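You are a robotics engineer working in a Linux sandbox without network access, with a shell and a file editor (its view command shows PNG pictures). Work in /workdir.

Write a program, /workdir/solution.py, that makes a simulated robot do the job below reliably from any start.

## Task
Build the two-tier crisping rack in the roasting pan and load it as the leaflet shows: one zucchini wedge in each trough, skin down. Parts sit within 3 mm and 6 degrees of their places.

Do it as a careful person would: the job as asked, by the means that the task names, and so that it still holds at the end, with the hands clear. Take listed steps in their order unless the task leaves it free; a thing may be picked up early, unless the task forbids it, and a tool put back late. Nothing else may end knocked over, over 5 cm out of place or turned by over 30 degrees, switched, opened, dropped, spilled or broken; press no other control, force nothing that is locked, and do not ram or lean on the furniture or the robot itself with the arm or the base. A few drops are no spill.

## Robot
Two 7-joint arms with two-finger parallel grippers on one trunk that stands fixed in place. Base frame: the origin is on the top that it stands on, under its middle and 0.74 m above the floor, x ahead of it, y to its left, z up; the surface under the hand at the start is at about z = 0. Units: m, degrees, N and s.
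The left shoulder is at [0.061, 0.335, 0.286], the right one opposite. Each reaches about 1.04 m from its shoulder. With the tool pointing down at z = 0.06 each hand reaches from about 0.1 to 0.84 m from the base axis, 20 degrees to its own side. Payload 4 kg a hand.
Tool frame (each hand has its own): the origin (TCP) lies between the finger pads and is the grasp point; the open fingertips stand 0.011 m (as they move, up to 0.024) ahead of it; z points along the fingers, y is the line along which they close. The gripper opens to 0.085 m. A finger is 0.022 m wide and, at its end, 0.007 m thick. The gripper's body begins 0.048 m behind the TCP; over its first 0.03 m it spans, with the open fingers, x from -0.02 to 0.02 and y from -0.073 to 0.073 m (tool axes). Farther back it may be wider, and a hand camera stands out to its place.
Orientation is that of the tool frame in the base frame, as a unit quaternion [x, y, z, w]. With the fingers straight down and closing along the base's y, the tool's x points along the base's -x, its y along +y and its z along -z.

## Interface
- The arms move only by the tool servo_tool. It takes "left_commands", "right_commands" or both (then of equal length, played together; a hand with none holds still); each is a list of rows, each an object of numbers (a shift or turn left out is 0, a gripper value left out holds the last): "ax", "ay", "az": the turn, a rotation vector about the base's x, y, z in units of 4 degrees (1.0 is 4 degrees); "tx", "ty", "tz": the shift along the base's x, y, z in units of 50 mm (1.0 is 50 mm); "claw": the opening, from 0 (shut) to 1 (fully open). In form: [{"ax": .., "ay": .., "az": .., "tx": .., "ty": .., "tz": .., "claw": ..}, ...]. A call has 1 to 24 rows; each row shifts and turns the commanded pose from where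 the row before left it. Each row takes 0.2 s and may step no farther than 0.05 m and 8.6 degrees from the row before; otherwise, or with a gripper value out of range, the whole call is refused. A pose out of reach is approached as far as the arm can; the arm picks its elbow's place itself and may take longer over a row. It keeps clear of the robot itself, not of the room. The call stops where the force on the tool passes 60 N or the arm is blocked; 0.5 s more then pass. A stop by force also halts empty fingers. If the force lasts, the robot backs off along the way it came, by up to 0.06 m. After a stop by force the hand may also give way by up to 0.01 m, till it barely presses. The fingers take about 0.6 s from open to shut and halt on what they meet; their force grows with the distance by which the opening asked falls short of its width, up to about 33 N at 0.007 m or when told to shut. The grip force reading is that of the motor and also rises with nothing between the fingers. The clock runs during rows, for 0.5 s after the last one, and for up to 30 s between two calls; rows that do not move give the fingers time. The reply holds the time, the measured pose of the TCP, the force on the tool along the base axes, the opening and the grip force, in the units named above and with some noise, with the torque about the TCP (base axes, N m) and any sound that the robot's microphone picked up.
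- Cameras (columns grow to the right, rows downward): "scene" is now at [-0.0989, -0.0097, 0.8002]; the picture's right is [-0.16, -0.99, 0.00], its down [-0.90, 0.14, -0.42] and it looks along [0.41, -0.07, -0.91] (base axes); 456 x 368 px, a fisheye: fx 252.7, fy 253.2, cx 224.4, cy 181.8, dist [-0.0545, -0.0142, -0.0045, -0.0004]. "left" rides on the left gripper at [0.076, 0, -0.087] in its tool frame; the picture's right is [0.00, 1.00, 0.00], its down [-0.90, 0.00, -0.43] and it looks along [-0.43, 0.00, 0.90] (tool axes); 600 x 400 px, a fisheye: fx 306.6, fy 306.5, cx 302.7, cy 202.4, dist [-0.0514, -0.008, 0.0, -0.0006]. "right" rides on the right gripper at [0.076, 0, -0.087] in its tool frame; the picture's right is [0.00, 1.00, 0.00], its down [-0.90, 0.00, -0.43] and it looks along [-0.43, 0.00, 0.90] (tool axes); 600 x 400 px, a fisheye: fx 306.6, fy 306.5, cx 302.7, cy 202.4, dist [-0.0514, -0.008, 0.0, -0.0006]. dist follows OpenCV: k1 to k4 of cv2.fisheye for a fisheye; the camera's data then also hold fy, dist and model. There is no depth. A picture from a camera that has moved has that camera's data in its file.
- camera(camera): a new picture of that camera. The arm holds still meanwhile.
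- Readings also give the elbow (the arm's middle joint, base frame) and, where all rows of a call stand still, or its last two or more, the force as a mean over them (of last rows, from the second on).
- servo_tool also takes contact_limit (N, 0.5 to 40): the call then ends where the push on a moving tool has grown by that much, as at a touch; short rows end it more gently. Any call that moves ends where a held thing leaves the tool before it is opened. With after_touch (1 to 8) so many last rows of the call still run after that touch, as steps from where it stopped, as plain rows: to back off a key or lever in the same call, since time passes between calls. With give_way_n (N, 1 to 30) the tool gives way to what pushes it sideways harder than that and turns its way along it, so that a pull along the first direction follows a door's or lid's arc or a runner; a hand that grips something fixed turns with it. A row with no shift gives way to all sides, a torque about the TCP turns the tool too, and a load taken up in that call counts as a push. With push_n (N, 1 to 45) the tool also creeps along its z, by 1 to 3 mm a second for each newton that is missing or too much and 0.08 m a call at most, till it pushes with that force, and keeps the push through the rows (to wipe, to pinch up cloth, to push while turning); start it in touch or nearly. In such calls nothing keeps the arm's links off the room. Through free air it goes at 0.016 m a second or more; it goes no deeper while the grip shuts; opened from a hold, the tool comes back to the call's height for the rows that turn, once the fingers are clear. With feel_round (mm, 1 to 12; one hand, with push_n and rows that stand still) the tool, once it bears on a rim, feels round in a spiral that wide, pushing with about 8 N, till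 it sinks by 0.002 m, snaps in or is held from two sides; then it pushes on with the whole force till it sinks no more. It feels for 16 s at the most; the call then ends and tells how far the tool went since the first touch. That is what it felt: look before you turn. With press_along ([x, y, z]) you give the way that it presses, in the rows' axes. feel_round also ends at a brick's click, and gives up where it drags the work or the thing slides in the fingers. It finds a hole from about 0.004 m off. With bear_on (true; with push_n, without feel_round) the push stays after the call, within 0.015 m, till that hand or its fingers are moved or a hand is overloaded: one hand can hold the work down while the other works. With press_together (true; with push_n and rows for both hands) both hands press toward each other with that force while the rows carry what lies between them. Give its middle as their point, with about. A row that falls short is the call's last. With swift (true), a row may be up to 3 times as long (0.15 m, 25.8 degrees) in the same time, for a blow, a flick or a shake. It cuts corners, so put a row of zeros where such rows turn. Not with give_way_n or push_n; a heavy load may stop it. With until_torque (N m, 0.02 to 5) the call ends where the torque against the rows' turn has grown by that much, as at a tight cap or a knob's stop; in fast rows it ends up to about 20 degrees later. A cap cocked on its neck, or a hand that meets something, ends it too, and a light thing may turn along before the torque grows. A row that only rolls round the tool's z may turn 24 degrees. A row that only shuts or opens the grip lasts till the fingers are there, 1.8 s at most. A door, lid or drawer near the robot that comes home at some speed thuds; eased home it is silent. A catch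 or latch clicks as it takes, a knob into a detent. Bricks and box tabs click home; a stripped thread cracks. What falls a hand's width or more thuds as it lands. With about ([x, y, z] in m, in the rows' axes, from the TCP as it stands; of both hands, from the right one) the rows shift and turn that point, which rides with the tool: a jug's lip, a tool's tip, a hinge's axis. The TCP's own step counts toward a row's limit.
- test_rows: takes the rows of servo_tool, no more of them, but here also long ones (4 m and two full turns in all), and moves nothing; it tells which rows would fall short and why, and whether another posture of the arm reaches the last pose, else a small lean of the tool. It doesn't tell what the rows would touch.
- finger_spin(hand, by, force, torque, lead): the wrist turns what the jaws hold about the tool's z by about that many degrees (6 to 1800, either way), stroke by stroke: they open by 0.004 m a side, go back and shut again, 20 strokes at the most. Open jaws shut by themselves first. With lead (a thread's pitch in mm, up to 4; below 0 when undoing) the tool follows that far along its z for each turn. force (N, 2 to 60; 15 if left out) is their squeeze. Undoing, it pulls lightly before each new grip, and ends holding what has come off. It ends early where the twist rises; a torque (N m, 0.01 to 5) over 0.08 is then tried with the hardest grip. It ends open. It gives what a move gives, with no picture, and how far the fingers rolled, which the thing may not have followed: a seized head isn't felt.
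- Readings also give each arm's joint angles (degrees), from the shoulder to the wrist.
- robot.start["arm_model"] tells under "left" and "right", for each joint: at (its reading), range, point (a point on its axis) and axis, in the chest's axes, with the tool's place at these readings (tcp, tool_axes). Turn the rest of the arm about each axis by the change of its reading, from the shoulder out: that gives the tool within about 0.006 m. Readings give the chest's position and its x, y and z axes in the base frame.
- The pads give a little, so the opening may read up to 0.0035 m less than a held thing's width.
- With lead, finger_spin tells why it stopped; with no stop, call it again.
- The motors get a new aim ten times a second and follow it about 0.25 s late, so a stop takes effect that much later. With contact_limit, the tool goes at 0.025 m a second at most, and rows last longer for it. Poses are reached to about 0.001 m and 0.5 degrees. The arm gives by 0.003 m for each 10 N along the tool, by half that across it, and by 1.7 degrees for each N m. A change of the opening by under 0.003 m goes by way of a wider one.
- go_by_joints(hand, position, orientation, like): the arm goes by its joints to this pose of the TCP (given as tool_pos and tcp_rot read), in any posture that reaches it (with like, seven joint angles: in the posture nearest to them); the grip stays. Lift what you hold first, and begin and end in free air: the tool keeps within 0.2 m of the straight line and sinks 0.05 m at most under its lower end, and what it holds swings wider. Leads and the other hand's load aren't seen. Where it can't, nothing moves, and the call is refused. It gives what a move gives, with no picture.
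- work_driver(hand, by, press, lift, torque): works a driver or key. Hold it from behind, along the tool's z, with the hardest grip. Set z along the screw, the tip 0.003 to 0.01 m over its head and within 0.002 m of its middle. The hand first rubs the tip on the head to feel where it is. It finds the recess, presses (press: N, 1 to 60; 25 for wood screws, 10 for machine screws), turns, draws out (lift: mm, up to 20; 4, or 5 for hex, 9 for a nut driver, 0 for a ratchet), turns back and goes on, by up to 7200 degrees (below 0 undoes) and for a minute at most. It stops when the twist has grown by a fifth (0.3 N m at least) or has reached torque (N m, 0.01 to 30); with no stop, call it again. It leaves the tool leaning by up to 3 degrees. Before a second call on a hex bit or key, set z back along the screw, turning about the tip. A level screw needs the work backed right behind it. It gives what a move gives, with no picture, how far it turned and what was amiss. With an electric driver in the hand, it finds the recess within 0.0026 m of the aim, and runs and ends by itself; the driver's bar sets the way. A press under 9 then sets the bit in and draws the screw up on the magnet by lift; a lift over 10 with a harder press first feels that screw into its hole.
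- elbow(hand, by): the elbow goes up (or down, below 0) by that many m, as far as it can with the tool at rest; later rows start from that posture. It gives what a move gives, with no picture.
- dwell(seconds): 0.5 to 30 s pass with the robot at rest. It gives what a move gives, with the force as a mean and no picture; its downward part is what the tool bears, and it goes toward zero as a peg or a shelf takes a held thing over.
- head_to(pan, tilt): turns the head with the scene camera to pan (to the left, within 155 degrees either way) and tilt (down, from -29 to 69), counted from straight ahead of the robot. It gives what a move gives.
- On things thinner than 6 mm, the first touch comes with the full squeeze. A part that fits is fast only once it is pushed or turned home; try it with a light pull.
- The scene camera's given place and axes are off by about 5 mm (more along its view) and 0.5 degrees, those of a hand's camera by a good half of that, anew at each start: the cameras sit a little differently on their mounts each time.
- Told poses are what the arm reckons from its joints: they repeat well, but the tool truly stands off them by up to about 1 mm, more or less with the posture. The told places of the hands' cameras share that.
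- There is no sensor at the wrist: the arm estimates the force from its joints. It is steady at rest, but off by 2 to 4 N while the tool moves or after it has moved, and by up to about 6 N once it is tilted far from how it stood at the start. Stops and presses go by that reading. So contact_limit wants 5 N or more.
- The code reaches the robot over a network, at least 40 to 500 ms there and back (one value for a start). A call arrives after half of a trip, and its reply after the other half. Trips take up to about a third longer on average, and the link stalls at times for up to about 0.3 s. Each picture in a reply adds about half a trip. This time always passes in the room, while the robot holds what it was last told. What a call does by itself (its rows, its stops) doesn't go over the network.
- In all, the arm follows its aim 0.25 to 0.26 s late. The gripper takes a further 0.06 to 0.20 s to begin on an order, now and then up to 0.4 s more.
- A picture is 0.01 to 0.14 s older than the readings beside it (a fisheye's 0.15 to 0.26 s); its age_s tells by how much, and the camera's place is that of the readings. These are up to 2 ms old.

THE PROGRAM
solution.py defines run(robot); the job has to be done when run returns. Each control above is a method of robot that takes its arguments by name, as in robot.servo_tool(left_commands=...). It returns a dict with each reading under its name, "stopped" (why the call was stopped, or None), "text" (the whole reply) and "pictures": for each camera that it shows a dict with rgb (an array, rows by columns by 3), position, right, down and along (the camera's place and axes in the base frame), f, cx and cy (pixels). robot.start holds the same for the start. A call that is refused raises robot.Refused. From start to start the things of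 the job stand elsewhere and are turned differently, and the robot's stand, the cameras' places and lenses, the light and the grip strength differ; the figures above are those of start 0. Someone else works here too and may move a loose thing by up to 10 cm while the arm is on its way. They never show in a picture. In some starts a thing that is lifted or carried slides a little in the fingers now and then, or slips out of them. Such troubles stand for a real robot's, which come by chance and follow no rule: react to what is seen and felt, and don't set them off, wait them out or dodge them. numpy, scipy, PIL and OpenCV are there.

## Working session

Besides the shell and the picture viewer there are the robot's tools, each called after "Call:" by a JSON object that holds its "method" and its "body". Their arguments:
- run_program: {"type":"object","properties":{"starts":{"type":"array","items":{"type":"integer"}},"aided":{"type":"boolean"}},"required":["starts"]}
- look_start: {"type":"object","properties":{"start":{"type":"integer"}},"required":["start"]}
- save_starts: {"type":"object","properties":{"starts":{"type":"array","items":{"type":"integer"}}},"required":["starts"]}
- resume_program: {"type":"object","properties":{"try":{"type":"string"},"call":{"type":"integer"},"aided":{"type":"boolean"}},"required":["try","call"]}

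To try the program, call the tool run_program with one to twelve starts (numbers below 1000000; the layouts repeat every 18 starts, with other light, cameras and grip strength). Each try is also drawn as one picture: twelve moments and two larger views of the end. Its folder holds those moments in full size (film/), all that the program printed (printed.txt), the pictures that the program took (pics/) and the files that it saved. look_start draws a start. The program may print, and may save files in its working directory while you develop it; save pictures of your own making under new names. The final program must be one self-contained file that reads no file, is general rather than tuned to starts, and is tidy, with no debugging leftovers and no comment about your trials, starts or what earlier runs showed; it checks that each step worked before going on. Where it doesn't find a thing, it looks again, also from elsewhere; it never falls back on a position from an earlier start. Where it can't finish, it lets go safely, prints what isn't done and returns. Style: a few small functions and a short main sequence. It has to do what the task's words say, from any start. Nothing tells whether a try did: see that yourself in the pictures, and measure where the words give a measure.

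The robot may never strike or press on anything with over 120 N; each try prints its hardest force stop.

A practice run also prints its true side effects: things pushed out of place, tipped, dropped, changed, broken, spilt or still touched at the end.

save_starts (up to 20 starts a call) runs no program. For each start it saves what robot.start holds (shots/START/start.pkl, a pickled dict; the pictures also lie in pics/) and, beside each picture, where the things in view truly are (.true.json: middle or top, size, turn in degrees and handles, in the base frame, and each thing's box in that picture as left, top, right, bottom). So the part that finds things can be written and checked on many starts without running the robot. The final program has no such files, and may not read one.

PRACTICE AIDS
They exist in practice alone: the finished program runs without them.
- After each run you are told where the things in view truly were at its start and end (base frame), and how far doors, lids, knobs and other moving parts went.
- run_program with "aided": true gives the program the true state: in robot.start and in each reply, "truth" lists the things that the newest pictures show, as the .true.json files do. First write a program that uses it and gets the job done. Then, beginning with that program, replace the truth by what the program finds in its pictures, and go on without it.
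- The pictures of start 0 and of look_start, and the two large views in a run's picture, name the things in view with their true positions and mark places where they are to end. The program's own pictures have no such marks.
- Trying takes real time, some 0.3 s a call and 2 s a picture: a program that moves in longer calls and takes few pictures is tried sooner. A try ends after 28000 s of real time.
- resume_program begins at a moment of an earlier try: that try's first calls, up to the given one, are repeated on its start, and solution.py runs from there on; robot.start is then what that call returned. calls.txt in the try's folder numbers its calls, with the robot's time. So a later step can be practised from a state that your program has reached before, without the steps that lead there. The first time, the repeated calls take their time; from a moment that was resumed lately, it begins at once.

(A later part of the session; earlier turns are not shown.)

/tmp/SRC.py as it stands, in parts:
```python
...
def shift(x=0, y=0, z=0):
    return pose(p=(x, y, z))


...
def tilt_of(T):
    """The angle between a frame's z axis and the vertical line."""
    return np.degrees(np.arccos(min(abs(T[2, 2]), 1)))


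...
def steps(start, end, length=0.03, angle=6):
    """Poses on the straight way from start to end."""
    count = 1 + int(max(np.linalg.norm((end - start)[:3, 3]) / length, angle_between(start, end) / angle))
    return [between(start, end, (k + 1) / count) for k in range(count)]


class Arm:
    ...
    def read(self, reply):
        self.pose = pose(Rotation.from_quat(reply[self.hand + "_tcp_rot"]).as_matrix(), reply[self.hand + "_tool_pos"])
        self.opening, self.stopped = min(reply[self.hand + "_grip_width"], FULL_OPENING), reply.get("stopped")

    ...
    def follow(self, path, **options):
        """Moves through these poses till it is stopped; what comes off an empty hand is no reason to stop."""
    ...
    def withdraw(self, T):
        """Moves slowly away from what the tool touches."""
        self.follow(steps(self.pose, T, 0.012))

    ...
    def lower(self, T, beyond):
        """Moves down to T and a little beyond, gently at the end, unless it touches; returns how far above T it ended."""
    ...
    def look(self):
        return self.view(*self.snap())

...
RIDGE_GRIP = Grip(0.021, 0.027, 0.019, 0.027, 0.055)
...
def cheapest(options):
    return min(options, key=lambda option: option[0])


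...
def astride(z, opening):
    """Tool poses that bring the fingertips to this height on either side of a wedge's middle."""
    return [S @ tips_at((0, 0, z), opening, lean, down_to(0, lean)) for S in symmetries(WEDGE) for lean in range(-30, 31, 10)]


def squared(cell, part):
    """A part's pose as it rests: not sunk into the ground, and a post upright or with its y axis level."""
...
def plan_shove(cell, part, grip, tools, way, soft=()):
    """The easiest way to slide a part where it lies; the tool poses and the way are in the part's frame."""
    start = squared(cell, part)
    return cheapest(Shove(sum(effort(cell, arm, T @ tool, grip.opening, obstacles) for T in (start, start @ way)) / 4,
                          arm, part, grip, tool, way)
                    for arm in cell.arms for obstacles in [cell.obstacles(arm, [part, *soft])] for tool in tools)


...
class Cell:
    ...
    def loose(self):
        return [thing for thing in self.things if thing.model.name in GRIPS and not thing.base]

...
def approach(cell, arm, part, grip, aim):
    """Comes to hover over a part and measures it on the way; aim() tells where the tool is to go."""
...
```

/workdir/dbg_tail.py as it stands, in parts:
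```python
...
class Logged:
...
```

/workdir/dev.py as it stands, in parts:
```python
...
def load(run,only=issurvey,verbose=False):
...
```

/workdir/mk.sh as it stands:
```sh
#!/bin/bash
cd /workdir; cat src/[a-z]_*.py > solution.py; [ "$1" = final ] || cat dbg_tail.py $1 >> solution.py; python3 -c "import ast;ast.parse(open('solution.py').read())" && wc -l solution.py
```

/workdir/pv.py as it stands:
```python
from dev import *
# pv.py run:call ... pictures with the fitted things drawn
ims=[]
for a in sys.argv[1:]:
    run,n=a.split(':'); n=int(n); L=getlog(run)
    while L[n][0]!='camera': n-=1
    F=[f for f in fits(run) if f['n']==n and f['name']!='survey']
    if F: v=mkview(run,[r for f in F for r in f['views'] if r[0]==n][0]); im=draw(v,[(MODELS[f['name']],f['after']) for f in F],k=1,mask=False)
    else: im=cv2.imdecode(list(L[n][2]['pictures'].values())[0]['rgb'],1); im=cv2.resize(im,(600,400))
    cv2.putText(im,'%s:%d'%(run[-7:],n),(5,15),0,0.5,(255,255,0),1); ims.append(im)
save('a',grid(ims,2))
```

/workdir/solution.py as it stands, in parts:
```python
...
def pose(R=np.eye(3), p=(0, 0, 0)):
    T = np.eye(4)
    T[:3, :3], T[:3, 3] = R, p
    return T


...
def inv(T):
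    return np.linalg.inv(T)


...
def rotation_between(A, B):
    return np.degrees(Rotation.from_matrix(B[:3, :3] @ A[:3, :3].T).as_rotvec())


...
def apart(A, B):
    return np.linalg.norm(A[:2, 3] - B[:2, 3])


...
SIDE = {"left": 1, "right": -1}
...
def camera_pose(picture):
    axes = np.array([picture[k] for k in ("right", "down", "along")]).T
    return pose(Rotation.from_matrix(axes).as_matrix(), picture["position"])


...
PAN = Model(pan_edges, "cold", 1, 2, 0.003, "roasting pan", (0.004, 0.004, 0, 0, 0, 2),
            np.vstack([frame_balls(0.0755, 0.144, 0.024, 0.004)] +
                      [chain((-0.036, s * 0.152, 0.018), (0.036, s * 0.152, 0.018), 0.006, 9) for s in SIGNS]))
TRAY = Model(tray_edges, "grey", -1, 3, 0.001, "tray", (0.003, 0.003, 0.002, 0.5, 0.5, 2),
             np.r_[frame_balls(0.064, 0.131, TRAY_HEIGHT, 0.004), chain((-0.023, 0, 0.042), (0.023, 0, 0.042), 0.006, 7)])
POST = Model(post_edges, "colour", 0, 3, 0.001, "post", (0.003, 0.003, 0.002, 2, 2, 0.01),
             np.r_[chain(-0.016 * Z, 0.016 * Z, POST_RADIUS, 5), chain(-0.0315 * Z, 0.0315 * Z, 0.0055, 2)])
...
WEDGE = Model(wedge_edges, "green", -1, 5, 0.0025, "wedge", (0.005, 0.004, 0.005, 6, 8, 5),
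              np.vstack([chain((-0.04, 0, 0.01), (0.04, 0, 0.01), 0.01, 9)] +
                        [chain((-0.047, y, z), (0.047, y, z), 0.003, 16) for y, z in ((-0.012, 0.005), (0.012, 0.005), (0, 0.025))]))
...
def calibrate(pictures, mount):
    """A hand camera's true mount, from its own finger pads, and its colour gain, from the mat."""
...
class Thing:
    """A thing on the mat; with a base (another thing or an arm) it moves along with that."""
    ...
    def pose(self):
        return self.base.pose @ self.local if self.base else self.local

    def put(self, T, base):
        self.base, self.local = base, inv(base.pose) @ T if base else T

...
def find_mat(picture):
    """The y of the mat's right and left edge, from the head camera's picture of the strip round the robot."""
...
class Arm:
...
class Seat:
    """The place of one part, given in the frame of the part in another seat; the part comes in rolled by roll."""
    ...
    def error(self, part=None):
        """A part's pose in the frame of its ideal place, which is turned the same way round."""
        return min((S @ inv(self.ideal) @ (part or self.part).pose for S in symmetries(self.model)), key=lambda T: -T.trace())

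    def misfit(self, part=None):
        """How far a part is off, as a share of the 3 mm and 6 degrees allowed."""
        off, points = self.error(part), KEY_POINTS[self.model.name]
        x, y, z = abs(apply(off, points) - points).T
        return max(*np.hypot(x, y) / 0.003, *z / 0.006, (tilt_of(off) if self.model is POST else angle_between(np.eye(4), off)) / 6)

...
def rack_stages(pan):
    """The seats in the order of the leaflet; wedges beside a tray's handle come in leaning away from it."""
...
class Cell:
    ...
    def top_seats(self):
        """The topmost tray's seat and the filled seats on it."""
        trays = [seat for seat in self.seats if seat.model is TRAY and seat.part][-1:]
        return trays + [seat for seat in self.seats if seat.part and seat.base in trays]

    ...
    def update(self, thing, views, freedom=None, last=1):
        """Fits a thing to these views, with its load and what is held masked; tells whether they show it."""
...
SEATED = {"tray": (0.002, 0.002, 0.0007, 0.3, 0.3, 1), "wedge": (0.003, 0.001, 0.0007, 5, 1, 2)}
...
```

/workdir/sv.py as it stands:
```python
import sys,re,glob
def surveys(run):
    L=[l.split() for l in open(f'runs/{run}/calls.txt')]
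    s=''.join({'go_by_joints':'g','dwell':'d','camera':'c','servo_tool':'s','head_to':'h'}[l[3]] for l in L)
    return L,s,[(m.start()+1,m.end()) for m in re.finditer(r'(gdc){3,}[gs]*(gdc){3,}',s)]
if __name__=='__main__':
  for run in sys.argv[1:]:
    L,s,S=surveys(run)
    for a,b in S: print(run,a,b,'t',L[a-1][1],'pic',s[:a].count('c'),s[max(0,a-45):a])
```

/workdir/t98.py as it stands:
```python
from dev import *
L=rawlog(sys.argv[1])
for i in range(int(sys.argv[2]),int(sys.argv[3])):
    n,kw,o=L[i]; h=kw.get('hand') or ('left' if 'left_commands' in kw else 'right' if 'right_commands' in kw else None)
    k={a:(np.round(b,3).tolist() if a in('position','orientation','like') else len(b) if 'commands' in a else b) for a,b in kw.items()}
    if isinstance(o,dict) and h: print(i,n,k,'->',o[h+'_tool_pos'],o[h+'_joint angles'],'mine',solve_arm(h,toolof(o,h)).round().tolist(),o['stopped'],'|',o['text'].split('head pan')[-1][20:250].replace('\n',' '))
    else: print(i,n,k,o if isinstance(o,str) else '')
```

View /workdir/v/a.png

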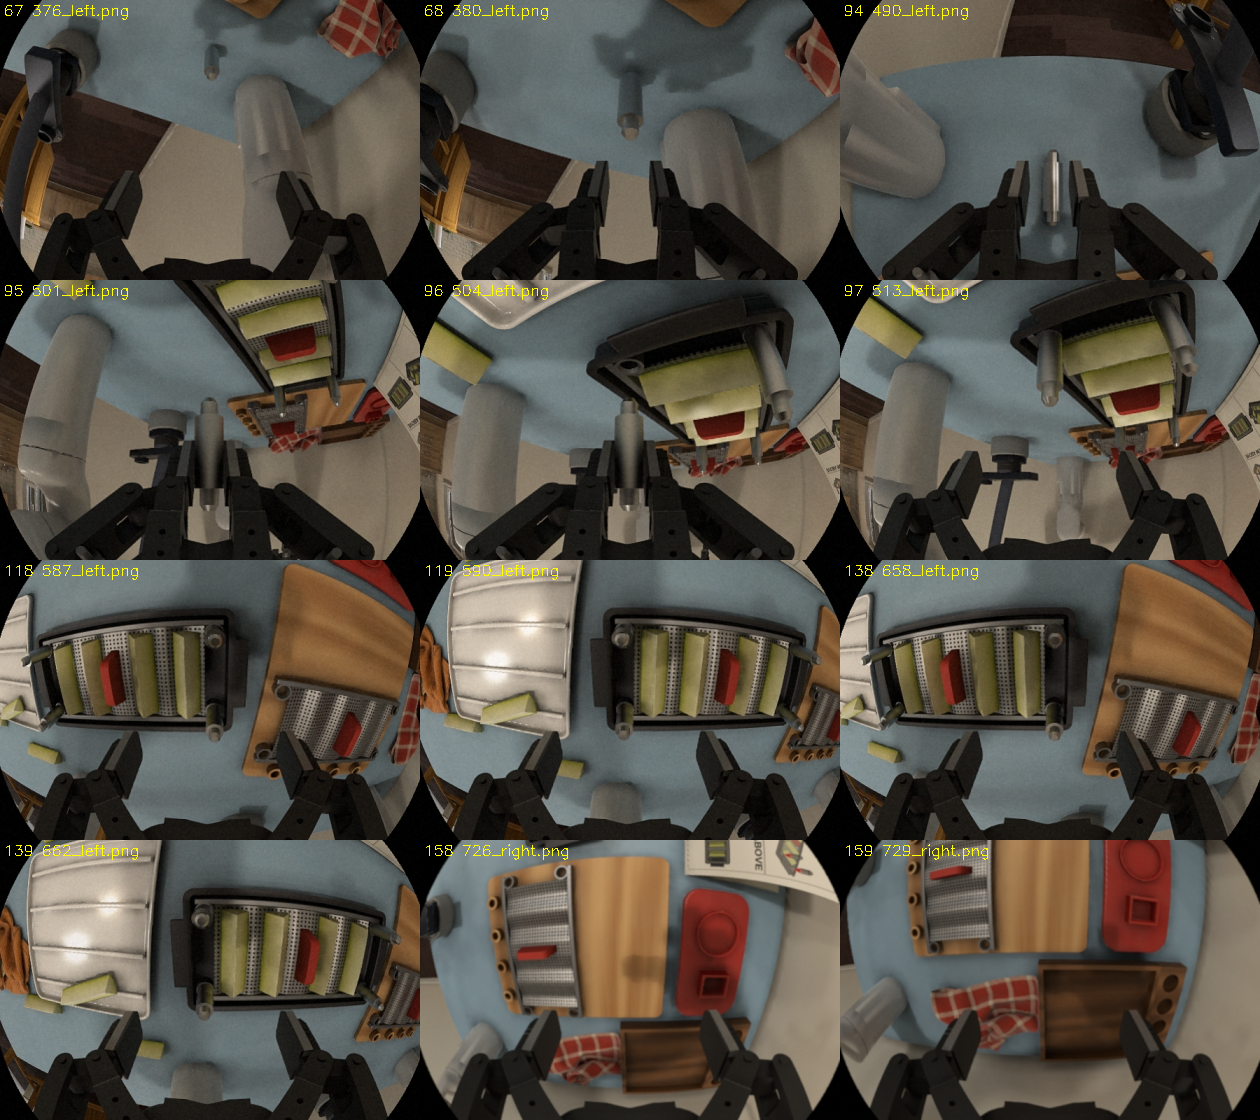

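```bash
cd /workdir && cat runs/060_start119/pics/587_left.json | head -c 700; echo; cat > off.py <<'E'
"offline access to the pictures of a run without log"
import glob,json,pickle,re,numpy as np,cv2,importlib,sys
import solution as S
from solution import *
from sv import surveys
_st=pickle.load(open('runs/058_start74/log.pkl','rb'))[2]
def nominal(h):
    return inv(pose(Rotation.from_quat(_st[h+'_tcp_rot']).as_matrix(),_st[h+'_tool_pos']))@camera_pose(_st['pictures'][h])
class Run:
    def __init__(s,run):
        s.run=run; s.P=[p for p in sorted(glob.glob(f'runs/{run}/pics/*.png'),key=lambda p:int(p.split('/')[-1].split('_')[0])) if '/000_' not in p]
        s.L,s.s,s.S=surveys(run); s.arms={}
        a,b=s.S[0]; ks=s.ks(a,b)
        for h in SIDE:
            arm=s.arms[h]=Arm.__new__(Arm); arm.hand=h; arm.taken=None
            arm.mount,arm.gain=calibrate([s.pic(k) for k in ks if s.hand(k)==h],nominal(h)); arm.pose=np.eye(4)
    def ks(s,a,b): return list(range(s.s[:a].count('c')+1,s.s[:b].count('c')+1))
    def hand(s,k): return s.P[k-1].split('_')[-1][:-4]
    def pic(s,k):
        j=json.load(open(s.P[k-1][:-3]+'json')); j['rgb']=cv2.imread(s.P[k-1])[...,::-1].copy(); return j
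    def tool(s,k): return camera_pose(s.pic(k))@inv(nominal(s.hand(k)))
    def view(s,k,opening=0.085): return s.arms[s.hand(k)].view(s.pic(k),s.tool(k),opening)
    def cell(s):
        c=Cell.__new__(Cell); c.arms=list(s.arms.values()); c.right_edge,c.left_edge=find_mat(s.pic(1))
        root=Seat(PAN,'roasting pan'); c.pan=root.part=Thing(PAN,np.eye(4)); c.stages=rack_stages(root); c.seats=sum(c.stages,[])
        c.things,c.platter,c.cloth,c.bare=[],None,None,None; c.aimed,c.failed_picks,c.doubts,c.tours=np.eye(4),[],[],0
        c.inspector,c.gauge,c.cloth_home=None,None,None
        return c
    def survey(s,c,i):
        def tour():
            c.tours+=1; return [s.view(k) for k in s.ks(*s.S[i])]
        c.tour=tour; c.survey()
E
cat > t110.py <<'E'
from off import *
r=Run('060_start119'); c=r.cell(); r.survey(c,2)
print([(s.name,round(s.misfit(),2)) for s in c.seats if s.part])
for ks in ((118,119),(138,139),(160,161),(189,190)):
    views=[r.view(k) for k in ks]; c.update(c.pan,views)
    for seat in c.top_seats():
        vs=sorted(views,key=lambda v:-apart(v.camera,seat.pose))
        if seat.model is POST: continue
        seat.model is WEDGE and seat.part.put(seat.pose,seat.base.part)
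        ok=c.update(seat.part,vs,SEATED[seat.model.name],2 if seat.model is TRAY else 1)
        print(ks,seat.name,seat.offset[1,3],ok,round(seat.part.share,2),(seat.error()[:3,3]*1000).round(1),rotation_between(np.eye(4),seat.error()).round(1))
E
time python3 t110.py
```

```text
{"position": [0.4126, 0.1189, 0.2507], "right": [0.1264, -0.9919, -0.0014], "down": [-0.8957, -0.1148, 0.4297], "along": [-0.4264, -0.053, -0.903], "f": 306.6, "cx": 302.7, "cy": 202.4, "fy": 306.5, "dist": [-0.0514, -0.008, 0.0, -0.0006], "model": "fisheye", "age_s": 0.211}
[('lower tray', np.float64(0.17)), ('wedge on the lower tray', np.float64(0.09)), ('wedge on the lower tray', np.float64(0.05)), ('wedge on the lower tray', np.float64(0.14)), ('wedge on the lower tray', np.float64(0.06)), ('post', np.float64(0.19)), ('post', np.float64(0.11))]
(118, 119) lower tray 0.0 True 0.69 [0.9 0.2 0. ] [-0.2 -0.  -0.1]
(118, 119) wedge on the lower tray -0.036 True 0.87 [0.9 1.1 0.4] [-0.7  0.  -0.4]
(118, 119) wedge on the lower tray 0.036 True 0.88 [-0.   0.2 -0.1] [-1.3 -0.1  0.2]
(118, 119) wedge on the lower tray -0.087 True 0.91 [-0.5 -1.4  0.2] [-0.3 -0.  -0.5]
(118, 119) wedge on the lower tray 0.087 True 0.93 [ 0.8 -1.4  0.1] [-2.4  0.1 -0.4]
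(138, 139) lower tray 0.0 True 0.67 [ 0.7  0.3 -0.2] [-0.1 -0.1 -0.2]
(138, 139) wedge on the lower tray -0.036 True 0.88 [0.7 1.2 0.2] [-0.8 -0.  -0.3]
(138, 139) wedge on the lower tray 0.036 True 0.9 [-0.2  0.2 -0.2] [-1.4 -0.   0.1]
(138, 139) wedge on the lower tray -0.087 True 0.9 [-0.8 -1.3  0. ] [ 0.1  0.1 -0.7]
(138, 139) wedge on the lower tray 0.087 True 0.95 [ 0.6 -1.4 -0. ] [-2.6 -0.1 -0.4]
(160, 161) lower tray 0.0 True 0.68 [ 0.7  0.2 -0.1] [-0.2 -0.  -0.1]
(160, 161) wedge on the lower tray -0.036 True 0.92 [0.7 1.  0.1] [-0.6 -0.1 -0.3]
(160, 161) wedge on the lower tray 0.036 True 0.91 [-0.2  0.3 -0.2] [-0.7  0.1  0.1]
(160, 161) wedge on the lower tray -0.087 True 0.9 [-0.8 -1.6  0. ] [-0.3 -0.2 -0.6]
(160, 161) wedge on the lower tray 0.087 True 0.87 [ 0.7 -1.4 -0.1] [-1.8  0.1 -0.3]
(189, 190) lower tray 0.0 True 0.67 [ 0.8  0.2 -0. ] [-0.2 -0.  -0. ]
(189, 190) wedge on the lower tray -0.036 True 0.88 [-0.1  0.8  0.2] [-0.1 -0.1 -0.5]
(189, 190) wedge on the lower tray 0.036 True 0.88 [ 0.   0.3 -0.2] [-0.5  0.   0.1]
(189, 190) wedge on the lower tray -0.087 True 0.88 [-1.  -1.5  0.2] [-0.4 -0.2 -0.7]
(189, 190) wedge on the lower tray 0.087 True 0.94 [ 0.6 -1.4  0.1] [-2.8  0.2 -0.2]
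real	0m22.712s
user	0m22.250s
sys	0m0.567s
```

```bash
cd /workdir && cat > t111.py <<'E'
from off import *
r=Run('060_start119'); c=r.cell(); r.survey(c,1)
print([(s.name,round(s.misfit(),2)) for s in c.seats if s.part],[(t.model.name,t.pose[:3,3].round(3).tolist()) for t in c.loose() if t.model is POST])
seat=c.seats[0]; tray=seat.part
def show(tag,ok,s=seat): print(tag,s.name,ok,round(s.part.share,2),(s.error()[:3,3]*1000).round(1),rotation_between(np.eye(4),s.error()).round(1))
show('survey',1)
v95,v96,v97=r.view(95,0.019),r.view(96,0.019),r.view(97)
for tag,vs in (('95',[v95]),('96',[v95,v96]),('97',[v97])): show(tag,c.update(tray,vs))
for ks in ((118,119),(138,139),(160,161)):
    views=[r.view(k) for k in ks]; c.update(c.pan,views)
    for s in c.top_seats():
        vs=sorted(views,key=lambda v:-apart(v.camera,s.pose))
        if s.model is not POST: show(ks,c.update(s.part,vs,SEATED[s.model.name],2 if s.model is TRAY else 1),s)
E
time python3 t111.py
```

```text
[('lower tray', np.float64(0.16)), ('wedge on the lower tray', np.float64(0.1)), ('wedge on the lower tray', np.float64(0.12)), ('wedge on the lower tray', np.float64(0.09)), ('wedge on the lower tray', np.float64(0.15)), ('post', np.float64(0.13)), ('post', np.float64(0.06)), ('post', np.float64(0.18))] [('post', [0.08, -0.161, 0.009])]
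survey lower tray 1 0.7 [ 0.1  0.2 -0.3] [-0.1  0.3 -0.1]
95 lower tray True 0.87 [-0.5 -1.4  0.9] [-0.1  0.3 -0.1]
96 lower tray True 0.67 [-0.6 -0.6  0.5] [-0.1  0.1 -0. ]
97 lower tray True 0.54 [-0.5 -0.6  0.7] [-0.1  0.1 -0.1]
(118, 119) lower tray True 0.71 [1.  0.2 0.3] [-0.1  0.  -0.2]
(118, 119) wedge on the lower tray True 0.89 [0.9 1.  0.5] [-1.   0.1 -0.4]
(118, 119) wedge on the lower tray True 0.89 [0.1 0.3 0.2] [-0.8  0.   0.1]
(118, 119) wedge on the lower tray True 0.91 [-0.5 -1.4  0.3] [-0.4  0.  -0.5]
(118, 119) wedge on the lower tray True 0.92 [ 0.8 -1.3  0.5] [-1.3  0.1 -0.4]
(138, 139) lower tray True 0.76 [ 0.8  0.3 -0. ] [-0.  -0.  -0.3]
(138, 139) wedge on the lower tray True 0.88 [0.7 1.2 0.3] [-0.8  0.  -0.3]
(138, 139) wedge on the lower tray True 0.89 [-0.2  0.2 -0.2] [-1.4 -0.   0. ]
(138, 139) wedge on the lower tray True 0.89 [-0.9 -1.4 -0. ] [-0.3  0.  -0.6]
(138, 139) wedge on the lower tray True 0.93 [ 0.7 -1.3  0.3] [-2.3 -0.  -0.4]
(160, 161) lower tray True 0.76 [ 0.8  0.1 -0. ] [-0.1 -0.  -0.2]
(160, 161) wedge on the lower tray True 0.91 [0.8 1.  0.2] [-0.6 -0.1 -0.3]
(160, 161) wedge on the lower tray True 0.91 [-0.2  0.2 -0.3] [-1.   0.1  0.1]
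(160, 161) wedge on the lower tray True 0.9 [-0.8 -1.7  0. ] [-0.7 -0.2 -0.7]
(160, 161) wedge on the lower tray True 0.87 [ 0.8 -1.4  0.2] [-1.8  0.  -0.3]
real	0m21.650s
user	0m21.331s
sys	0m0.524s
```

```bash
cd /workdir && python3 - <<'E'
from sv import surveys
import re
for run,rng in (('060_start115',(330,425)),('060_start115',(690,770)),('060_start123',(600,654)),('060_start123',(714,771)),('060_start119',(677,739))):
    L,s,S=surveys(run); a,b=rng
    print(run,a,'pic',s[:a].count('c'),s[a:b])
L,s,S=surveys('060_start115')
print([(i+1,L[i][1],round(float(L[i][1])-float(L[i-1][1]))) for i in range(1,len(L)) if float(L[i][1])-float(L[i-1][1])>14])
E
cp solution.py final_v9.py; ./mk.sh
```

```text
060_start115 330 pic 65 dcsssssssssssdcssgsdcsdcsggsdcssdcssssssdcsdcssssssdcsgsdcssdcssssssdcsdcssssssdcssssgsssssdcgd
060_start115 690 pic 136 ssdcsssssssssssdcsggsdcssdcssssssdcsdcssssssdcsggsdcssdcsssssgssssssssgsssssgsgd
060_start123 600 pic 121 ssssdcsdcssssssdcsggsdcssdcsssssssdcsdcssssssdcsssgsgd
060_start123 714 pic 149 sgsdcsdcggsdcssdcssssssssssdcsgsgsdcsdcgsdcssdcssssssgsgd
060_start119 677 pic 159 gsgsdcsdcsggsdcssdcsssssssssssdcsgsgsdcsdcsgsdcssdcsssssssssgd
[(61, '123.6', 24), (489, '896.2', 22), (605, '1177.1', 30), (656, '1282.5', 20), (894, '1792.8', 24)]
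1881 solution.py
```

Call:
{"method": "run_program", "body": {"starts": [119,115,123], "aided": true}}

```text
start 119: the program ran to its end; ended at 1139 s after 737 calls; force stops 0; side effects: none; picture: runs/061_start119/film.png
truly, at the start (base frame, m): roasting pan middle [0.321, 0.224, 0.012], turned -83.0 degrees; trough tray middle [0.28, -0.1, 0.036], turned -90.0 degrees; zucchini wedge middle [0.154, 0.561, 0.015], turned -179.0 degrees; zucchini wedge middle [0.25, 0.687, 0.023], turned -40.0 degrees; zucchini wedge middle [0.131, 0.441, 0.015], turned -179.0 degrees; zucchini wedge middle [0.482, 0.565, 0.015], turned -179.0 degrees; trough tray middle [0.418, -0.1, 0.036], turned -90.0 degrees; zucchini wedge middle [0.384, 0.605, 0.028], turned -89.0 degrees; zucchini wedge middle [0.383, 0.549, 0.028], turned -94.0 degrees; zucchini wedge middle [0.378, 0.5, 0.028], turned -87.0 degrees; zucchini wedge middle [0.229, 0.507, 0.028], turned -158.0 degrees; rack post middle [0.096, -0.209, 0.037], turned -124.0 degrees; rack post middle [0.099, 0.181, 0.037], turned 39.0 degrees; rack post middle [0.122, -0.075, 0.037], turned 104.0 degrees; rack post middle [0.139, 0.074, 0.037], turned 155.0 degrees; rack board middle [0.33, -0.1, 0.013], turned -90.0 degrees
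truly, at the end (base frame, m): roasting pan middle [0.321, 0.224, 0.012], turned -83.0 degrees; trough tray middle [0.321, 0.224, 0.09], turned -83.0 degrees; zucchini wedge middle [0.324, 0.188, 0.088], turned -83.0 degrees; zucchini wedge middle [0.317, 0.259, 0.088], turned 97.0 degrees; zucchini wedge middle [0.333, 0.137, 0.088], turned 97.0 degrees; trough tray middle [0.321, 0.224, 0.028], turned -83.0 degrees; zucchini wedge middle [0.326, 0.189, 0.026], turned -83.0 degrees; zucchini wedge middle [0.333, 0.137, 0.026], turned -83.0 degrees; zucchini wedge middle [0.311, 0.31, 0.088], turned 97.0 degrees; rack post middle [0.258, 0.337, 0.043], turned -116.0 degrees; rack post middle [0.289, 0.098, 0.043], turned 135.0 degrees; rack post middle [0.353, 0.349, 0.043], turned -99.0 degrees; rack post middle [0.384, 0.111, 0.043], turned 163.0 degrees; orange t-shirt middle [0.29, 0.781, 0.022], its own corners (two of the hem, then the upper outer ends) [[0.393, 0.801, 0.002], [0.327, 0.821, 0.002], [0.259, 0.902, 0.001], [0.297, 0.681, 0.001]], the middle of its top edge [0.194, 0.807, 0.003], 25% lying open; red napkin middle [0.297, -0.368, 0.02], its own corners [[0.263, -0.312, 0.001], [0.216, -0.381, 0.003], [0.271, -0.449, 0.016], [0.409, -0.284, 0.024]], 24% lying open; draining platter middle [0.32, 0.525, 0.008], turned -90.0 degrees
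Setback: no wedge can be taken.
The rack is built and loaded.

start 115: the program ran to its end; ended at 2553 s after 1295 calls; force stops 0; side effects: none; picture: runs/061_start115/film.png
truly, at the start (base frame, m): roasting pan middle [0.294, 0.073, 0.012], turned -87.0 degrees; trough tray middle [0.28, -0.25, 0.036], turned -90.0 degrees; zucchini wedge middle [0.372, 0.515, 0.015], turned 98.0 degrees; zucchini wedge middle [0.117, 0.22, 0.015], turned -155.0 degrees; zucchini wedge middle [0.387, 0.396, 0.02], turned -176.0 degrees; zucchini wedge middle [0.223, 0.299, 0.028], turned 131.0 degrees; trough tray middle [0.418, -0.25, 0.036], turned -90.0 degrees; zucchini wedge middle [0.16, 0.415, 0.015], turned 10.0 degrees; zucchini wedge middle [0.26, 0.542, 0.023], turned -167.0 degrees; zucchini wedge middle [0.467, 0.268, 0.015], turned 179.0 degrees; zucchini wedge middle [0.458, 0.141, 0.015], turned 172.0 degrees; rack post middle [0.186, -0.411, 0.037], turned 113.0 degrees; rack post middle [0.144, -0.347, 0.037], turned -144.0 degrees; rack post middle [0.183, -0.104, 0.037], turned 147.0 degrees; rack post middle [0.109, -0.053, 0.037], turned -173.0 degrees; leaflet middle [0.61, 0.075, 0.133], turned -90.0 degrees
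truly, at the end (base frame, m): roasting pan middle [0.294, 0.073, 0.012], turned -87.0 degrees; trough tray middle [0.293, 0.074, 0.09], turned -88.0 degrees; zucchini wedge middle [0.297, -0.014, 0.088], turned 92.0 degrees; zucchini wedge middle [0.297, 0.037, 0.026], turned -88.0 degrees; zucchini wedge middle [0.292, 0.11, 0.088], turned 92.0 degrees; zucchini wedge middle [0.299, -0.014, 0.026], turned 93.0 degrees; trough tray middle [0.294, 0.074, 0.028], turned -88.0 degrees; zucchini wedge middle [0.291, 0.161, 0.088], turned -88.0 degrees; zucchini wedge middle [0.222, 0.351, 0.021], turned -179.0 degrees; zucchini wedge middle [0.29, 0.161, 0.026], turned 92.0 degrees; rack post middle [0.337, 0.196, 0.043], turned -94.0 degrees; rack post middle [0.24, 0.191, 0.043], turned 132.0 degrees; rack post middle [0.346, -0.044, 0.043], turned 126.0 degrees; rack post middle [0.25, -0.048, 0.043], turned 156.0 degrees; red napkin middle [0.298, -0.518, 0.02], its own corners [[0.263, -0.462, 0.001], [0.216, -0.531, 0.003], [0.271, -0.599, 0.016], [0.41, -0.434, 0.024]], 24% lying open; orange t-shirt middle [0.284, 0.629, 0.025], its own corners (two of the hem, then the upper outer ends) [[0.363, 0.641, 0.002], [0.29, 0.634, 0.001], [0.232, 0.734, 0.001], [0.338, 0.558, 0.001]], the middle of its top edge [0.197, 0.658, 0.005], 21% lying open
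Setback: the left hand did not get there: stopped in row 21 (left hand): the arm was blocked; the commanded pose is now the measured one.
Setback: the left hand did not get there: stopped in row 8 (left hand): the held thing left the tool; the commanded pose is now the measured one.
Setback: the right hand did not get there: stopped in row 12 (right hand): the held thing left the tool; the commanded pose is now the measured one.
Setback: the right hand did not get there: it fell short.
Setback: no wedge can be taken.
Setback: no wedge can be taken.
Setback: no wedge can be taken.
Not done: wedge on the upper tray missing.

start 123: the program ran to its end; ended at 1167 s after 706 calls; force stops 0; side effects: none; picture: runs/061_start123/film.png
truly, at the start (base frame, m): roasting pan middle [0.306, -0.23, 0.012], turned -89.0 degrees; trough tray middle [0.28, -0.55, 0.036], turned -90.0 degrees; zucchini wedge middle [0.133, 0.007, 0.022], turned -95.0 degrees; zucchini wedge middle [0.324, 0.224, 0.015], turned -105.0 degrees; zucchini wedge middle [0.456, -0.136, 0.015], turned 174.0 degrees; zucchini wedge middle [0.252, 0.002, 0.028], turned -95.0 degrees; trough tray middle [0.418, -0.55, 0.036], turned -90.0 degrees; zucchini wedge middle [0.502, 0.048, 0.015], turned 46.0 degrees; zucchini wedge middle [0.383, 0.06, 0.021], turned -1.0 degrees; zucchini wedge middle [0.205, 0.166, 0.029], turned 92.0 degrees; zucchini wedge middle [0.179, 0.083, 0.029], turned 67.0 degrees; rack post middle [0.106, -0.124, 0.037], turned -150.0 degrees; rack post middle [0.103, -0.673, 0.037], turned 66.0 degrees; rack post middle [0.435, -0.375, 0.037], turned 39.0 degrees; rack post middle [0.164, -0.326, 0.037], turned 67.0 degrees; rack board middle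 [0.33, -0.55, 0.013], turned -90.0 degrees
truly, at the end (base frame, m): roasting pan middle [0.306, -0.23, 0.012], turned -89.0 degrees; trough tray middle [0.306, -0.23, 0.09], turned -89.0 degrees; zucchini wedge middle [0.306, -0.267, 0.088], turned 91.0 degrees; zucchini wedge middle [0.307, -0.318, 0.026], turned -89.0 degrees; zucchini wedge middle [0.305, -0.142, 0.026], turned -89.0 degrees; trough tray middle [0.306, -0.229, 0.028], turned -89.0 degrees; zucchini wedge middle [0.306, -0.195, 0.088], turned -89.0 degrees; zucchini wedge middle [0.306, -0.317, 0.088], turned -89.0 degrees; zucchini wedge middle [0.304, -0.143, 0.088], turned -89.0 degrees; rack post middle [0.256, -0.11, 0.043], turned -149.0 degrees; rack post middle [0.356, -0.349, 0.043], turned 98.0 degrees; rack post middle [0.352, -0.109, 0.043], turned 127.0 degrees; rack post middle [0.26, -0.35, 0.043], turned 98.0 degrees; orange t-shirt middle [0.282, 0.335, 0.032], its own corners (two of the hem, then the upper outer ends) [[0.361, 0.34, 0.001], [0.289, 0.332, 0.001], [0.233, 0.434, 0.001], [0.336, 0.256, 0.001]], the middle of its top edge [0.198, 0.359, 0.005], 21% lying open; carrier cover middle [0.375, 0.63, 0.053], turned -90.0 degrees; rack board middle [0.33, -0.55, 0.013], turned -90.0 degrees
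Setback: the cloth is out of reach.
The rack is built and loaded.
```

```bash
cd /workdir; ls -l --time-style=full-iso runs/061_*/notes.txt | cut -c24-; grep -v "  fit\|  grip\|  lower\| insp\|SEATED" runs/061_start115/notes.txt | cut -c1-175 | tail -62; echo; grep -n "TROUBLE\|found\|DRAW\|SHOVE wedge.*loose" runs/061_start119/notes.txt runs/061_start123/notes.txt | cut -c10-200
```

```text
t 41904 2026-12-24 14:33:00.169561854 +0000 runs/061_start115/notes.txt
t 27634 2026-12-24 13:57:44.737484537 +0000 runs/061_start119/notes.txt
t 27470 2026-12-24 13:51:00.885469776 +0000 runs/061_start123/notes.txt
 60   100 found ro0.00 pl0.77 le0.81 tr0.66 tr0.63 we0.94 we0.93 we0.92 we0.91 we0.87 weS38_0.85 we0.85 we0.74 po0.53 po0.53 po0.49 po0.48 cl0.00
 60   100 PICK tray right cost 0.1 [0.419, -0.251, 0.012] yaw 0 lean 0 off 0 -> lower tray [0.0, 0.0]
 96   186 PICK wedge right cost 0.5 [0.457, 0.14, 0.0] yaw 82 lean 0 off 0 -> wedge on the lower tray [0.0, 0.087]
125   242 PICK wedge right cost 0.6 [0.221, 0.299, 0.015] yaw 41 lean 3 off 10 -> wedge on the lower tray [0.0, -0.087]
154   295 PICK wedge right cost 3.0 [0.116, 0.22, 0.003] yaw -65 lean 3 off 10 -> wedge on the lower tray [0.0, -0.036]
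183   353 PICK wedge right cost 3.8 [0.466, 0.267, 0.001] yaw 89 lean 3 off -30 -> wedge on the lower tray [0.0, 0.036]
221   426 SHOVE tray right seated open 0.022 [0.293, 0.076, 0.004] [-0.2, -3.2, 0.0] 0
252   475 SHOVE wedge right seated open 0.027 [0.294, 0.033, 0.012] [0.7, 0.0, 0.0] 0
283   523 SHOVE tray right seated open 0.022 [0.293, 0.076, 0.004] [-0.0, -3.6, 0.0] 0
314   572 SHOVE tray right seated open 0.022 [0.292, 0.072, 0.004] [0.8, 0.2, 0.0] -1
345   622 SHOVE wedge right seated open 0.027 [0.294, 0.035, 0.012] [1.3, 0.0, 0.0] 0
374   669 SHOVE tray right seated open 0.022 [0.293, 0.075, 0.004] [0.0, -2.2, 0.0] 0
405   718 PICK post left cost 0.1 [0.184, -0.104, 0.039] yaw -60 lean 0 off 0 -> post [0.048, -0.12]
434   779 PICK post left cost 0.3 [0.111, -0.054, 0.042] yaw -60 lean 0 off 0 -> post [-0.048, -0.12]
462   830 PICK post left cost 1.2 [0.187, -0.412, 0.036] yaw -90 lean 15 off 4 -> post [0.048, 0.12]
464   834 REFUSED go_by_joints it found no way there; nothing moved
465   840 STOP servo_tool stopped in row 21 (left hand): the arm was blocked; the commanded pose is now the measured one
465   840 TROUBLE the left hand did not get there: stopped in row 21 (left hand): the arm was blocked; the commanded pose is now the measured one
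532   950 found ro0.95 pl0.78 le0.73 tr0.86 we0.87 we0.77 we0.89 we0.92 po0.92 po0.79 tr0.66 we0.94 we0.93 weS41_0.86 we0.80 po0.52 po0.51 cl0.00
540   989 SHOVE tray right seated open 0.022 [0.292, 0.072, 0.004] [0.6, 0.4, 0.0] 0
569  1038 PICK post right cost 1.2 [0.187, -0.412, 0.037] yaw -30 lean 30 off -7 -> post [0.048, 0.12]
598  1097 PICK post left cost 1.6 [0.143, -0.346, 0.036] yaw 30 lean 30 off -7 -> post [-0.048, 0.12]
638  1187 PICK tray left cost 0.1 [0.281, -0.251, 0.011] yaw 0 lean 0 off 0 -> upper tray [0.0, 0.0]
677  1275 SHOVE wedge left loose open 0.016 [0.371, 0.513, 0.001] [-0.0, 12.0, -0.2] 0
698  1335 PICK wedge left cost 1.3 [0.369, 0.526, -0.0] yaw 9 lean 3 off 20 -> wedge on the upper tray [0.0, -0.087]
727  1387 PICK wedge left cost 5.6 [0.159, 0.414, 0.002] yaw 100 lean 29 off 23 -> wedge on the upper tray [0.0, 0.087]
741  1435 STOP servo_tool stopped in row 8 (left hand): the held thing left the tool; the commanded pose is now the measured one
741  1435 TROUBLE the left hand did not get there: stopped in row 8 (left hand): the held thing left the tool; the commanded pose is now the measured one
813  1552 found ro1.00 pl0.83 le0.86 tr0.80 we0.87 we0.83 we0.87 we0.92 po0.92 po0.81 po0.79 po0.61 tr0.69 we0.94 we0.91 we0.89 weS41_0.86 cl0.00
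821  1576 PICK wedge left cost 5.3 [0.159, 0.421, 0.002] yaw 95 lean 23 off 32 -> wedge on the upper tray [0.0, 0.087]
837  1632 elbow off 0.09 left servo_tool [0.254, 0.34, 0.659]
850  1650 SHOVE wedge left loose open 0.016 [0.386, 0.395, 0.006] [0.0, -7.0, -0.1] 0
872  1690 PICK wedge left cost 6.1 [0.379, 0.395, 0.005] yaw 95 lean 3 off 0 -> wedge on the upper tray [0.0, 0.036]
904  1749 HEAP [0.29, 0.645] []
904  1749 DRAW right cost 3.4 [0.259, 0.538, 0.011] yaw 103 lean 36 helper 8
929  1827 PUTBACK
931  1832 STOP servo_tool stopped in row 12 (right hand): the held thing left the tool; the commanded pose is now the measured one
931  1832 TROUBLE the right hand did not get there: stopped in row 12 (right hand): the held thing left the tool; the commanded pose is now the measured one
992  1940 found ro1.00 pl0.86 le0.83 tr0.80 we0.87 we0.83 we0.87 we0.92 po0.92 po0.81 po0.79 po0.61 tr0.64 we0.85 we0.86 we0.85 we0.79 cl0.00
1000  1964 SHOVE wedge right seated open 0.027 [0.29, 0.161, 0.072] [-1.7, 0.0, 0.0] 0
1035  2023 HEAP [0.282, 0.637] [[0.284, 0.629, 0.025]]
1035  2023 SHOVE wedge right loose open 0.016 [0.209, 0.354, 0.008] [0.0, 12.0, -0.9] 0
1042  2044 TROUBLE the right hand did not get there: it fell short
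1109  2157 found ro1.00 pl0.85 le0.85 tr0.80 we0.87 we0.83 we0.87 we0.92 po0.92 po0.81 po0.79 po0.61 tr0.65 we0.79 we0.87 we0.94 we0.80 cl0.00
1117  2180 SHOVE wedge right loose open 0.016 [0.21, 0.353, 0.007] [0.0, 12.0, -0.9] 0
1138  2221 PICK wedge right cost 5.1 [0.217, 0.35, 0.004] yaw 90 lean 3 off -20 -> wedge on the upper tray [0.0, -0.036]
1144  2238 TROUBLE there is no room to take the wedge
1144  2238 TROUBLE no wedge can be taken
1216  2367 found ro1.00 pl0.92 le0.87 tr0.80 we0.87 we0.83 we0.87 we0.92 po0.92 po0.81 po0.79 po0.61 tr0.66 we0.74 we0.87 we0.88 we0.88 cl0.00
1224  2392 TROUBLE no wedge can be taken
1284  2506 found ro1.00 pl0.92 le0.81 tr0.80 we0.87 we0.83 we0.87 we0.92 po0.92 po0.81 po0.79 po0.61 tr0.69 we0.77 we0.92 we0.90 we0.82 cl0.00
1292  2532 TROUBLE no wedge can be taken
1295  2553 END

start119/notes.txt:1: 60    87 found ro0.00 pl0.67 le0.76 tr0.67 tr0.61 we0.95 we0.94 we0.94 we0.93 we0.92 we0.91 we0.90 weS75_0.85 po0.59 po0.55 po0.37 po0.37 cl0.00
start119/notes.txt:117:253   388 SHOVE wedge left loose open 0.036 [0.249, 0.685, 0.008] [-76.0, 15.5, 6.1] 45
start119/notes.txt:289:588   915 TROUBLE no wedge can be taken
start119/notes.txt:291:654  1006 found ro1.00 pl0.70 le0.75 tr0.83 we0.87 we0.84 we0.86 we0.95 po0.64 po0.66 po0.77 po0.75 tr0.59 we0.89 we0.91 we0.91 we0.87 cl0.00
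start119/notes.txt:303:677  1055 SHOVE wedge left loose open 0.016 [0.179, 0.636, 0.001] [0.0, 2.8, 1.1] 0
start123/notes.txt:1: 60    87 found ro0.00 pl0.53 le0.78 tr0.67 tr0.67 we0.89 we0.88 we0.87 weS37_0.86 we0.86 we0.83 we0.82 we0.70 po0.67 po0.63 po0.60 po0.59 cl0.00
start123/notes.txt:248:507   858 SHOVE wedge right loose open 0.016 [0.388, 0.061, 0.008] [0.0, -17.5, 7.4] 0
start123/notes.txt:318:631  1060 TROUBLE the cloth is out of reach
start123/notes.txt:320:697  1146 found ro1.00 pl0.61 le0.78 tr0.74 we0.87 we0.72 we0.86 we0.91 po0.82 po0.73 po0.80 po0.83 tr0.63 weS37_0.89 we0.79 we0.88 we0.91 cl0.00
```

```bash
cd /workdir && cp final_v9.py solution.py; cat t74.py | head -40; python3 pv.py 061_start115:1139 061_start115:1143 061_start115:1041 >/dev/null 2>&1; python3 t98.py 061_start115 1036 1043 | cut -c1-220;  python3 t98.py 061_start115 462 466 | cut -c1-220
```

```text
from dev import *
c=recell(sys.argv[1],int(sys.argv[2])); xy=eval(sys.argv[3])
p=min([p for p in c.loose() if p.model is WEDGE],key=lambda p:np.hypot(*(p.pose[:2,3]-xy)))
print(p.pose[:3,3],yaw_of(p.pose),c.platter.pose[:3,3],yaw_of(c.platter.pose))
seats=c.next_seats()
for arm in c.arms:
    ob=c.obstacles(arm,[p]); rows=[]
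    for g,pen in grasps(WEDGE):
        pc=best_place(c,arm,seats,g,ob)[0]
        for S in symmetries(WEDGE):
            T=squared(c,p)@S@g
            rows.append((effort(c,arm,T,0.036,ob),pc,pen,T,g))
    print(arm.hand,'pickable',sum(r[0]<np.inf for r in rows),'both',sum(r[0]+r[1]<np.inf for r in rows))
    for e,pc,pen,T,g in sorted(rows,key=lambda r:r[0]+r[2])[:6]: print('  %.1f place %.1f pen %.1f'%(e,pc,pen),'yaw %.0f lean %.0f off %.0f'%(yaw_of(T),tilt_of(g)*np.sign(g[0,2]),apply(g,Z*0.023)[0]*1000),why(c,arm,T,0.036,ob))
f=plan_freeing(c,p,seats); print('free',f.cost, f.arm and (f.arm.hand,f.way[:3,3],yaw_of(f.way)))
f=plan_detour(c,p,seats); print('detour',f.cost, f.arm and (f.arm.hand,f.seat.pose[:3,3]))
1036 go_by_joints {'hand': 'left', 'position': [0.27, 0.72, 0.33], 'orientation': [1.0, 0.0, 0.0, 0.0], 'like': [-61.699, 18.287, 0.0, 80.138, 0.0, 81.575, 61.699]} -> [0.2698, 0.7204, 0.3298] [-61.4, 18.2, 1.0, 80.2, -0
1037 go_by_joints {'hand': 'right', 'position': [0.22, 0.334, 0.23], 'orientation': [0.708, 0.699, 0.092, -0.038], 'like': [77.382, 47.512, 0.0, 49.231, 2.168, 71.985, 11.463]} -> [0.22, 0.3337, 0.2297] [77.0, 47.4, -1.0
1038 servo_tool {'right_commands': 2} -> [0.2201, 0.3337, 0.2298] [76.9, 47.4, -1.0, 49.6, 3.2, 71.6, 11.1] mine [77.0, 47.0, 50.0, -2.0, 72.0, -11.0] None | stops so far: 1
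1039 dwell {'seconds': 0.5} 
1040 camera {'camera': 'right'} 
1041 servo_tool {'right_commands': 2} -> [0.2201, 0.3337, 0.2298] [76.9, 47.4, -1.0, 49.6, 3.2, 71.6, 11.1] mine [77.0, 47.0, 50.0, -2.0, 72.0, -11.0] None | stops so far: 1
1042 servo_tool {'right_commands': 5} -> [0.2039, 0.3472, 0.1093] [83.9, 53.5, 3.3, 60.6, 9.3, 54.0, 3.3] mine [83.0, 54.0, 61.0, -13.0, 54.0, -1.0] None | stops so far: 1
462 camera {'camera': 'left'} 
463 servo_tool {'left_commands': 7} -> [0.249, -0.0492, 0.2304] [57.9, 19.7, -6.8, 97.4, 2.0, 62.4, 22.4] mine [-63.0, 19.0, 98.0, -1.0, 62.0, 25.0] None | 
464 go_by_joints {'hand': 'left', 'position': [0.207, -0.389, 0.23], 'orientation': [-0.701, 0.701, -0.092, -0.092], 'like': [77.059, 54.08, 0.0, 36.632, -3.446, 74.678, 13.426]} it found no way there; nothing moved
465 servo_tool {'left_commands': 21} -> [0.2044, -0.3857, 0.1895] [74.9, 56.0, -6.7, 40.1, 2.2, 71.0, 10.7] mine [-77.0, 56.0, 40.0, -4.0, 71.0, 13.0] stopped in row 21 (left hand): the arm was blocked; the commanded pos
```

View /workdir/v/a.png

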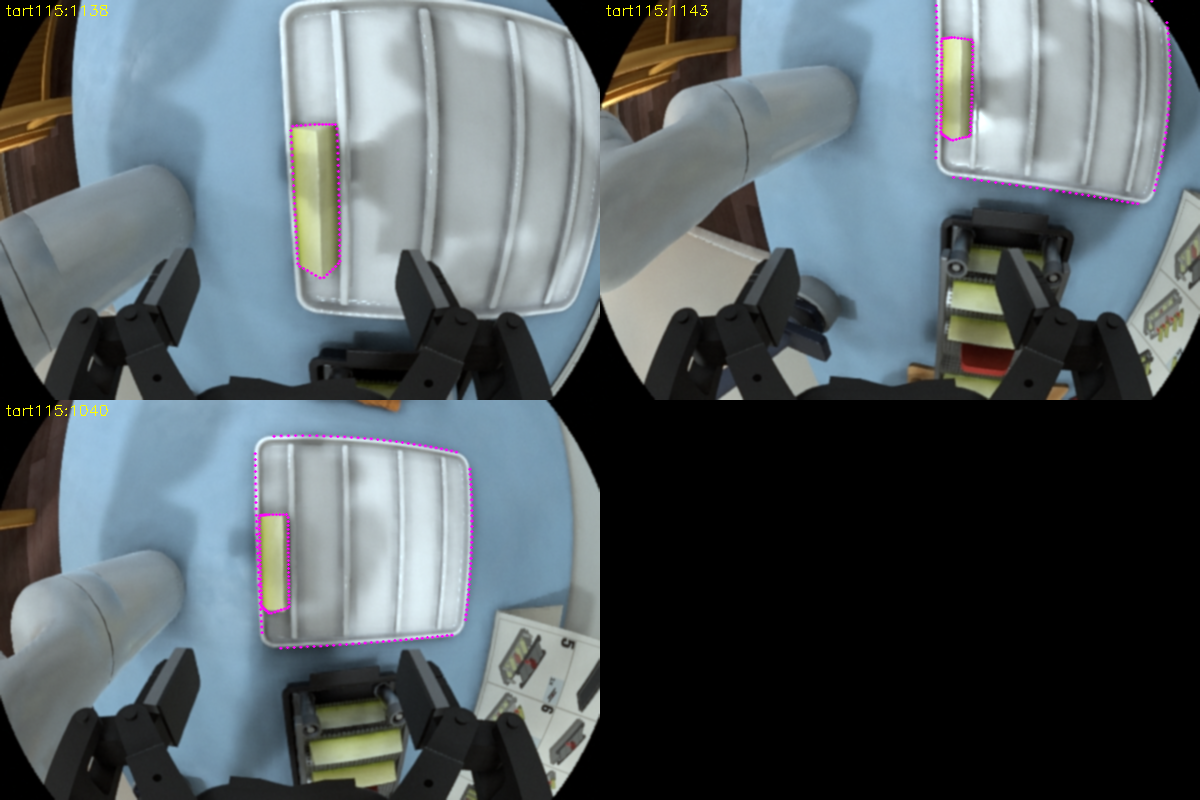

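```bash
cd /workdir && cat > x21.py <<'E'
def run(robot):
    global _R
    _R = Logged(robot)
    cell = Cell(_R); cell.survey()
    done = []
    for z, squeeze in ((0.009, 0.019), (0.009, 0.015), (0.012, 0.012), (0.007, 0.02)):
        grip = RIDGE_GRIP._replace(squeeze=squeeze, opening=0.03)
        s = cheapest(plan_shove(cell, p, grip, astride(z, grip.width), np.eye(4)) for p in cell.loose() if p.model is WEDGE and p not in done and p.in_cloth < 0.2)
        arm, part = s.arm, s.part; done.append(part)
        tool = approach(cell, arm, part, grip, lambda: squared(cell, part) @ s.grasp)
        arm.lower(tool, 0.001); arm.grip(squeeze); base = arm.pose
        out = ['z', z, 'sq', squeeze, 'lean %.0f' % tilt_of(s.grasp), 'shut %.4f' % arm.opening]
        arm.follow(steps(arm.pose, shift(z=0.015) @ arm.pose, 0.003)); out += ['up %.4f' % arm.opening, arm.stopped]
        for _ in range(3):
            arm.read(_R.dwell(seconds=3)); out.append('%.4f/%.0fN' % (arm.opening, _R.latest[arm.hand + '_grasp_force']))
        arm.look()
        t = min((t for t in _R.truth if 'wedge' in t['name']), key=lambda t: np.hypot(*(part.pose[:2, 3] - t['centre'][:2])))
        print(*out, 'rose %.4f' % (t['centre'][2] - part.pose[2, 3] - 0.0145), t['tilt'])
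        arm.follow(steps(arm.pose, base, 0.003), contact_limit=6); arm.grip(0.03); arm.withdraw(shift(z=0.07) @ arm.pose)
E
./mk.sh x21.py
```

```text
1900 solution.py
```

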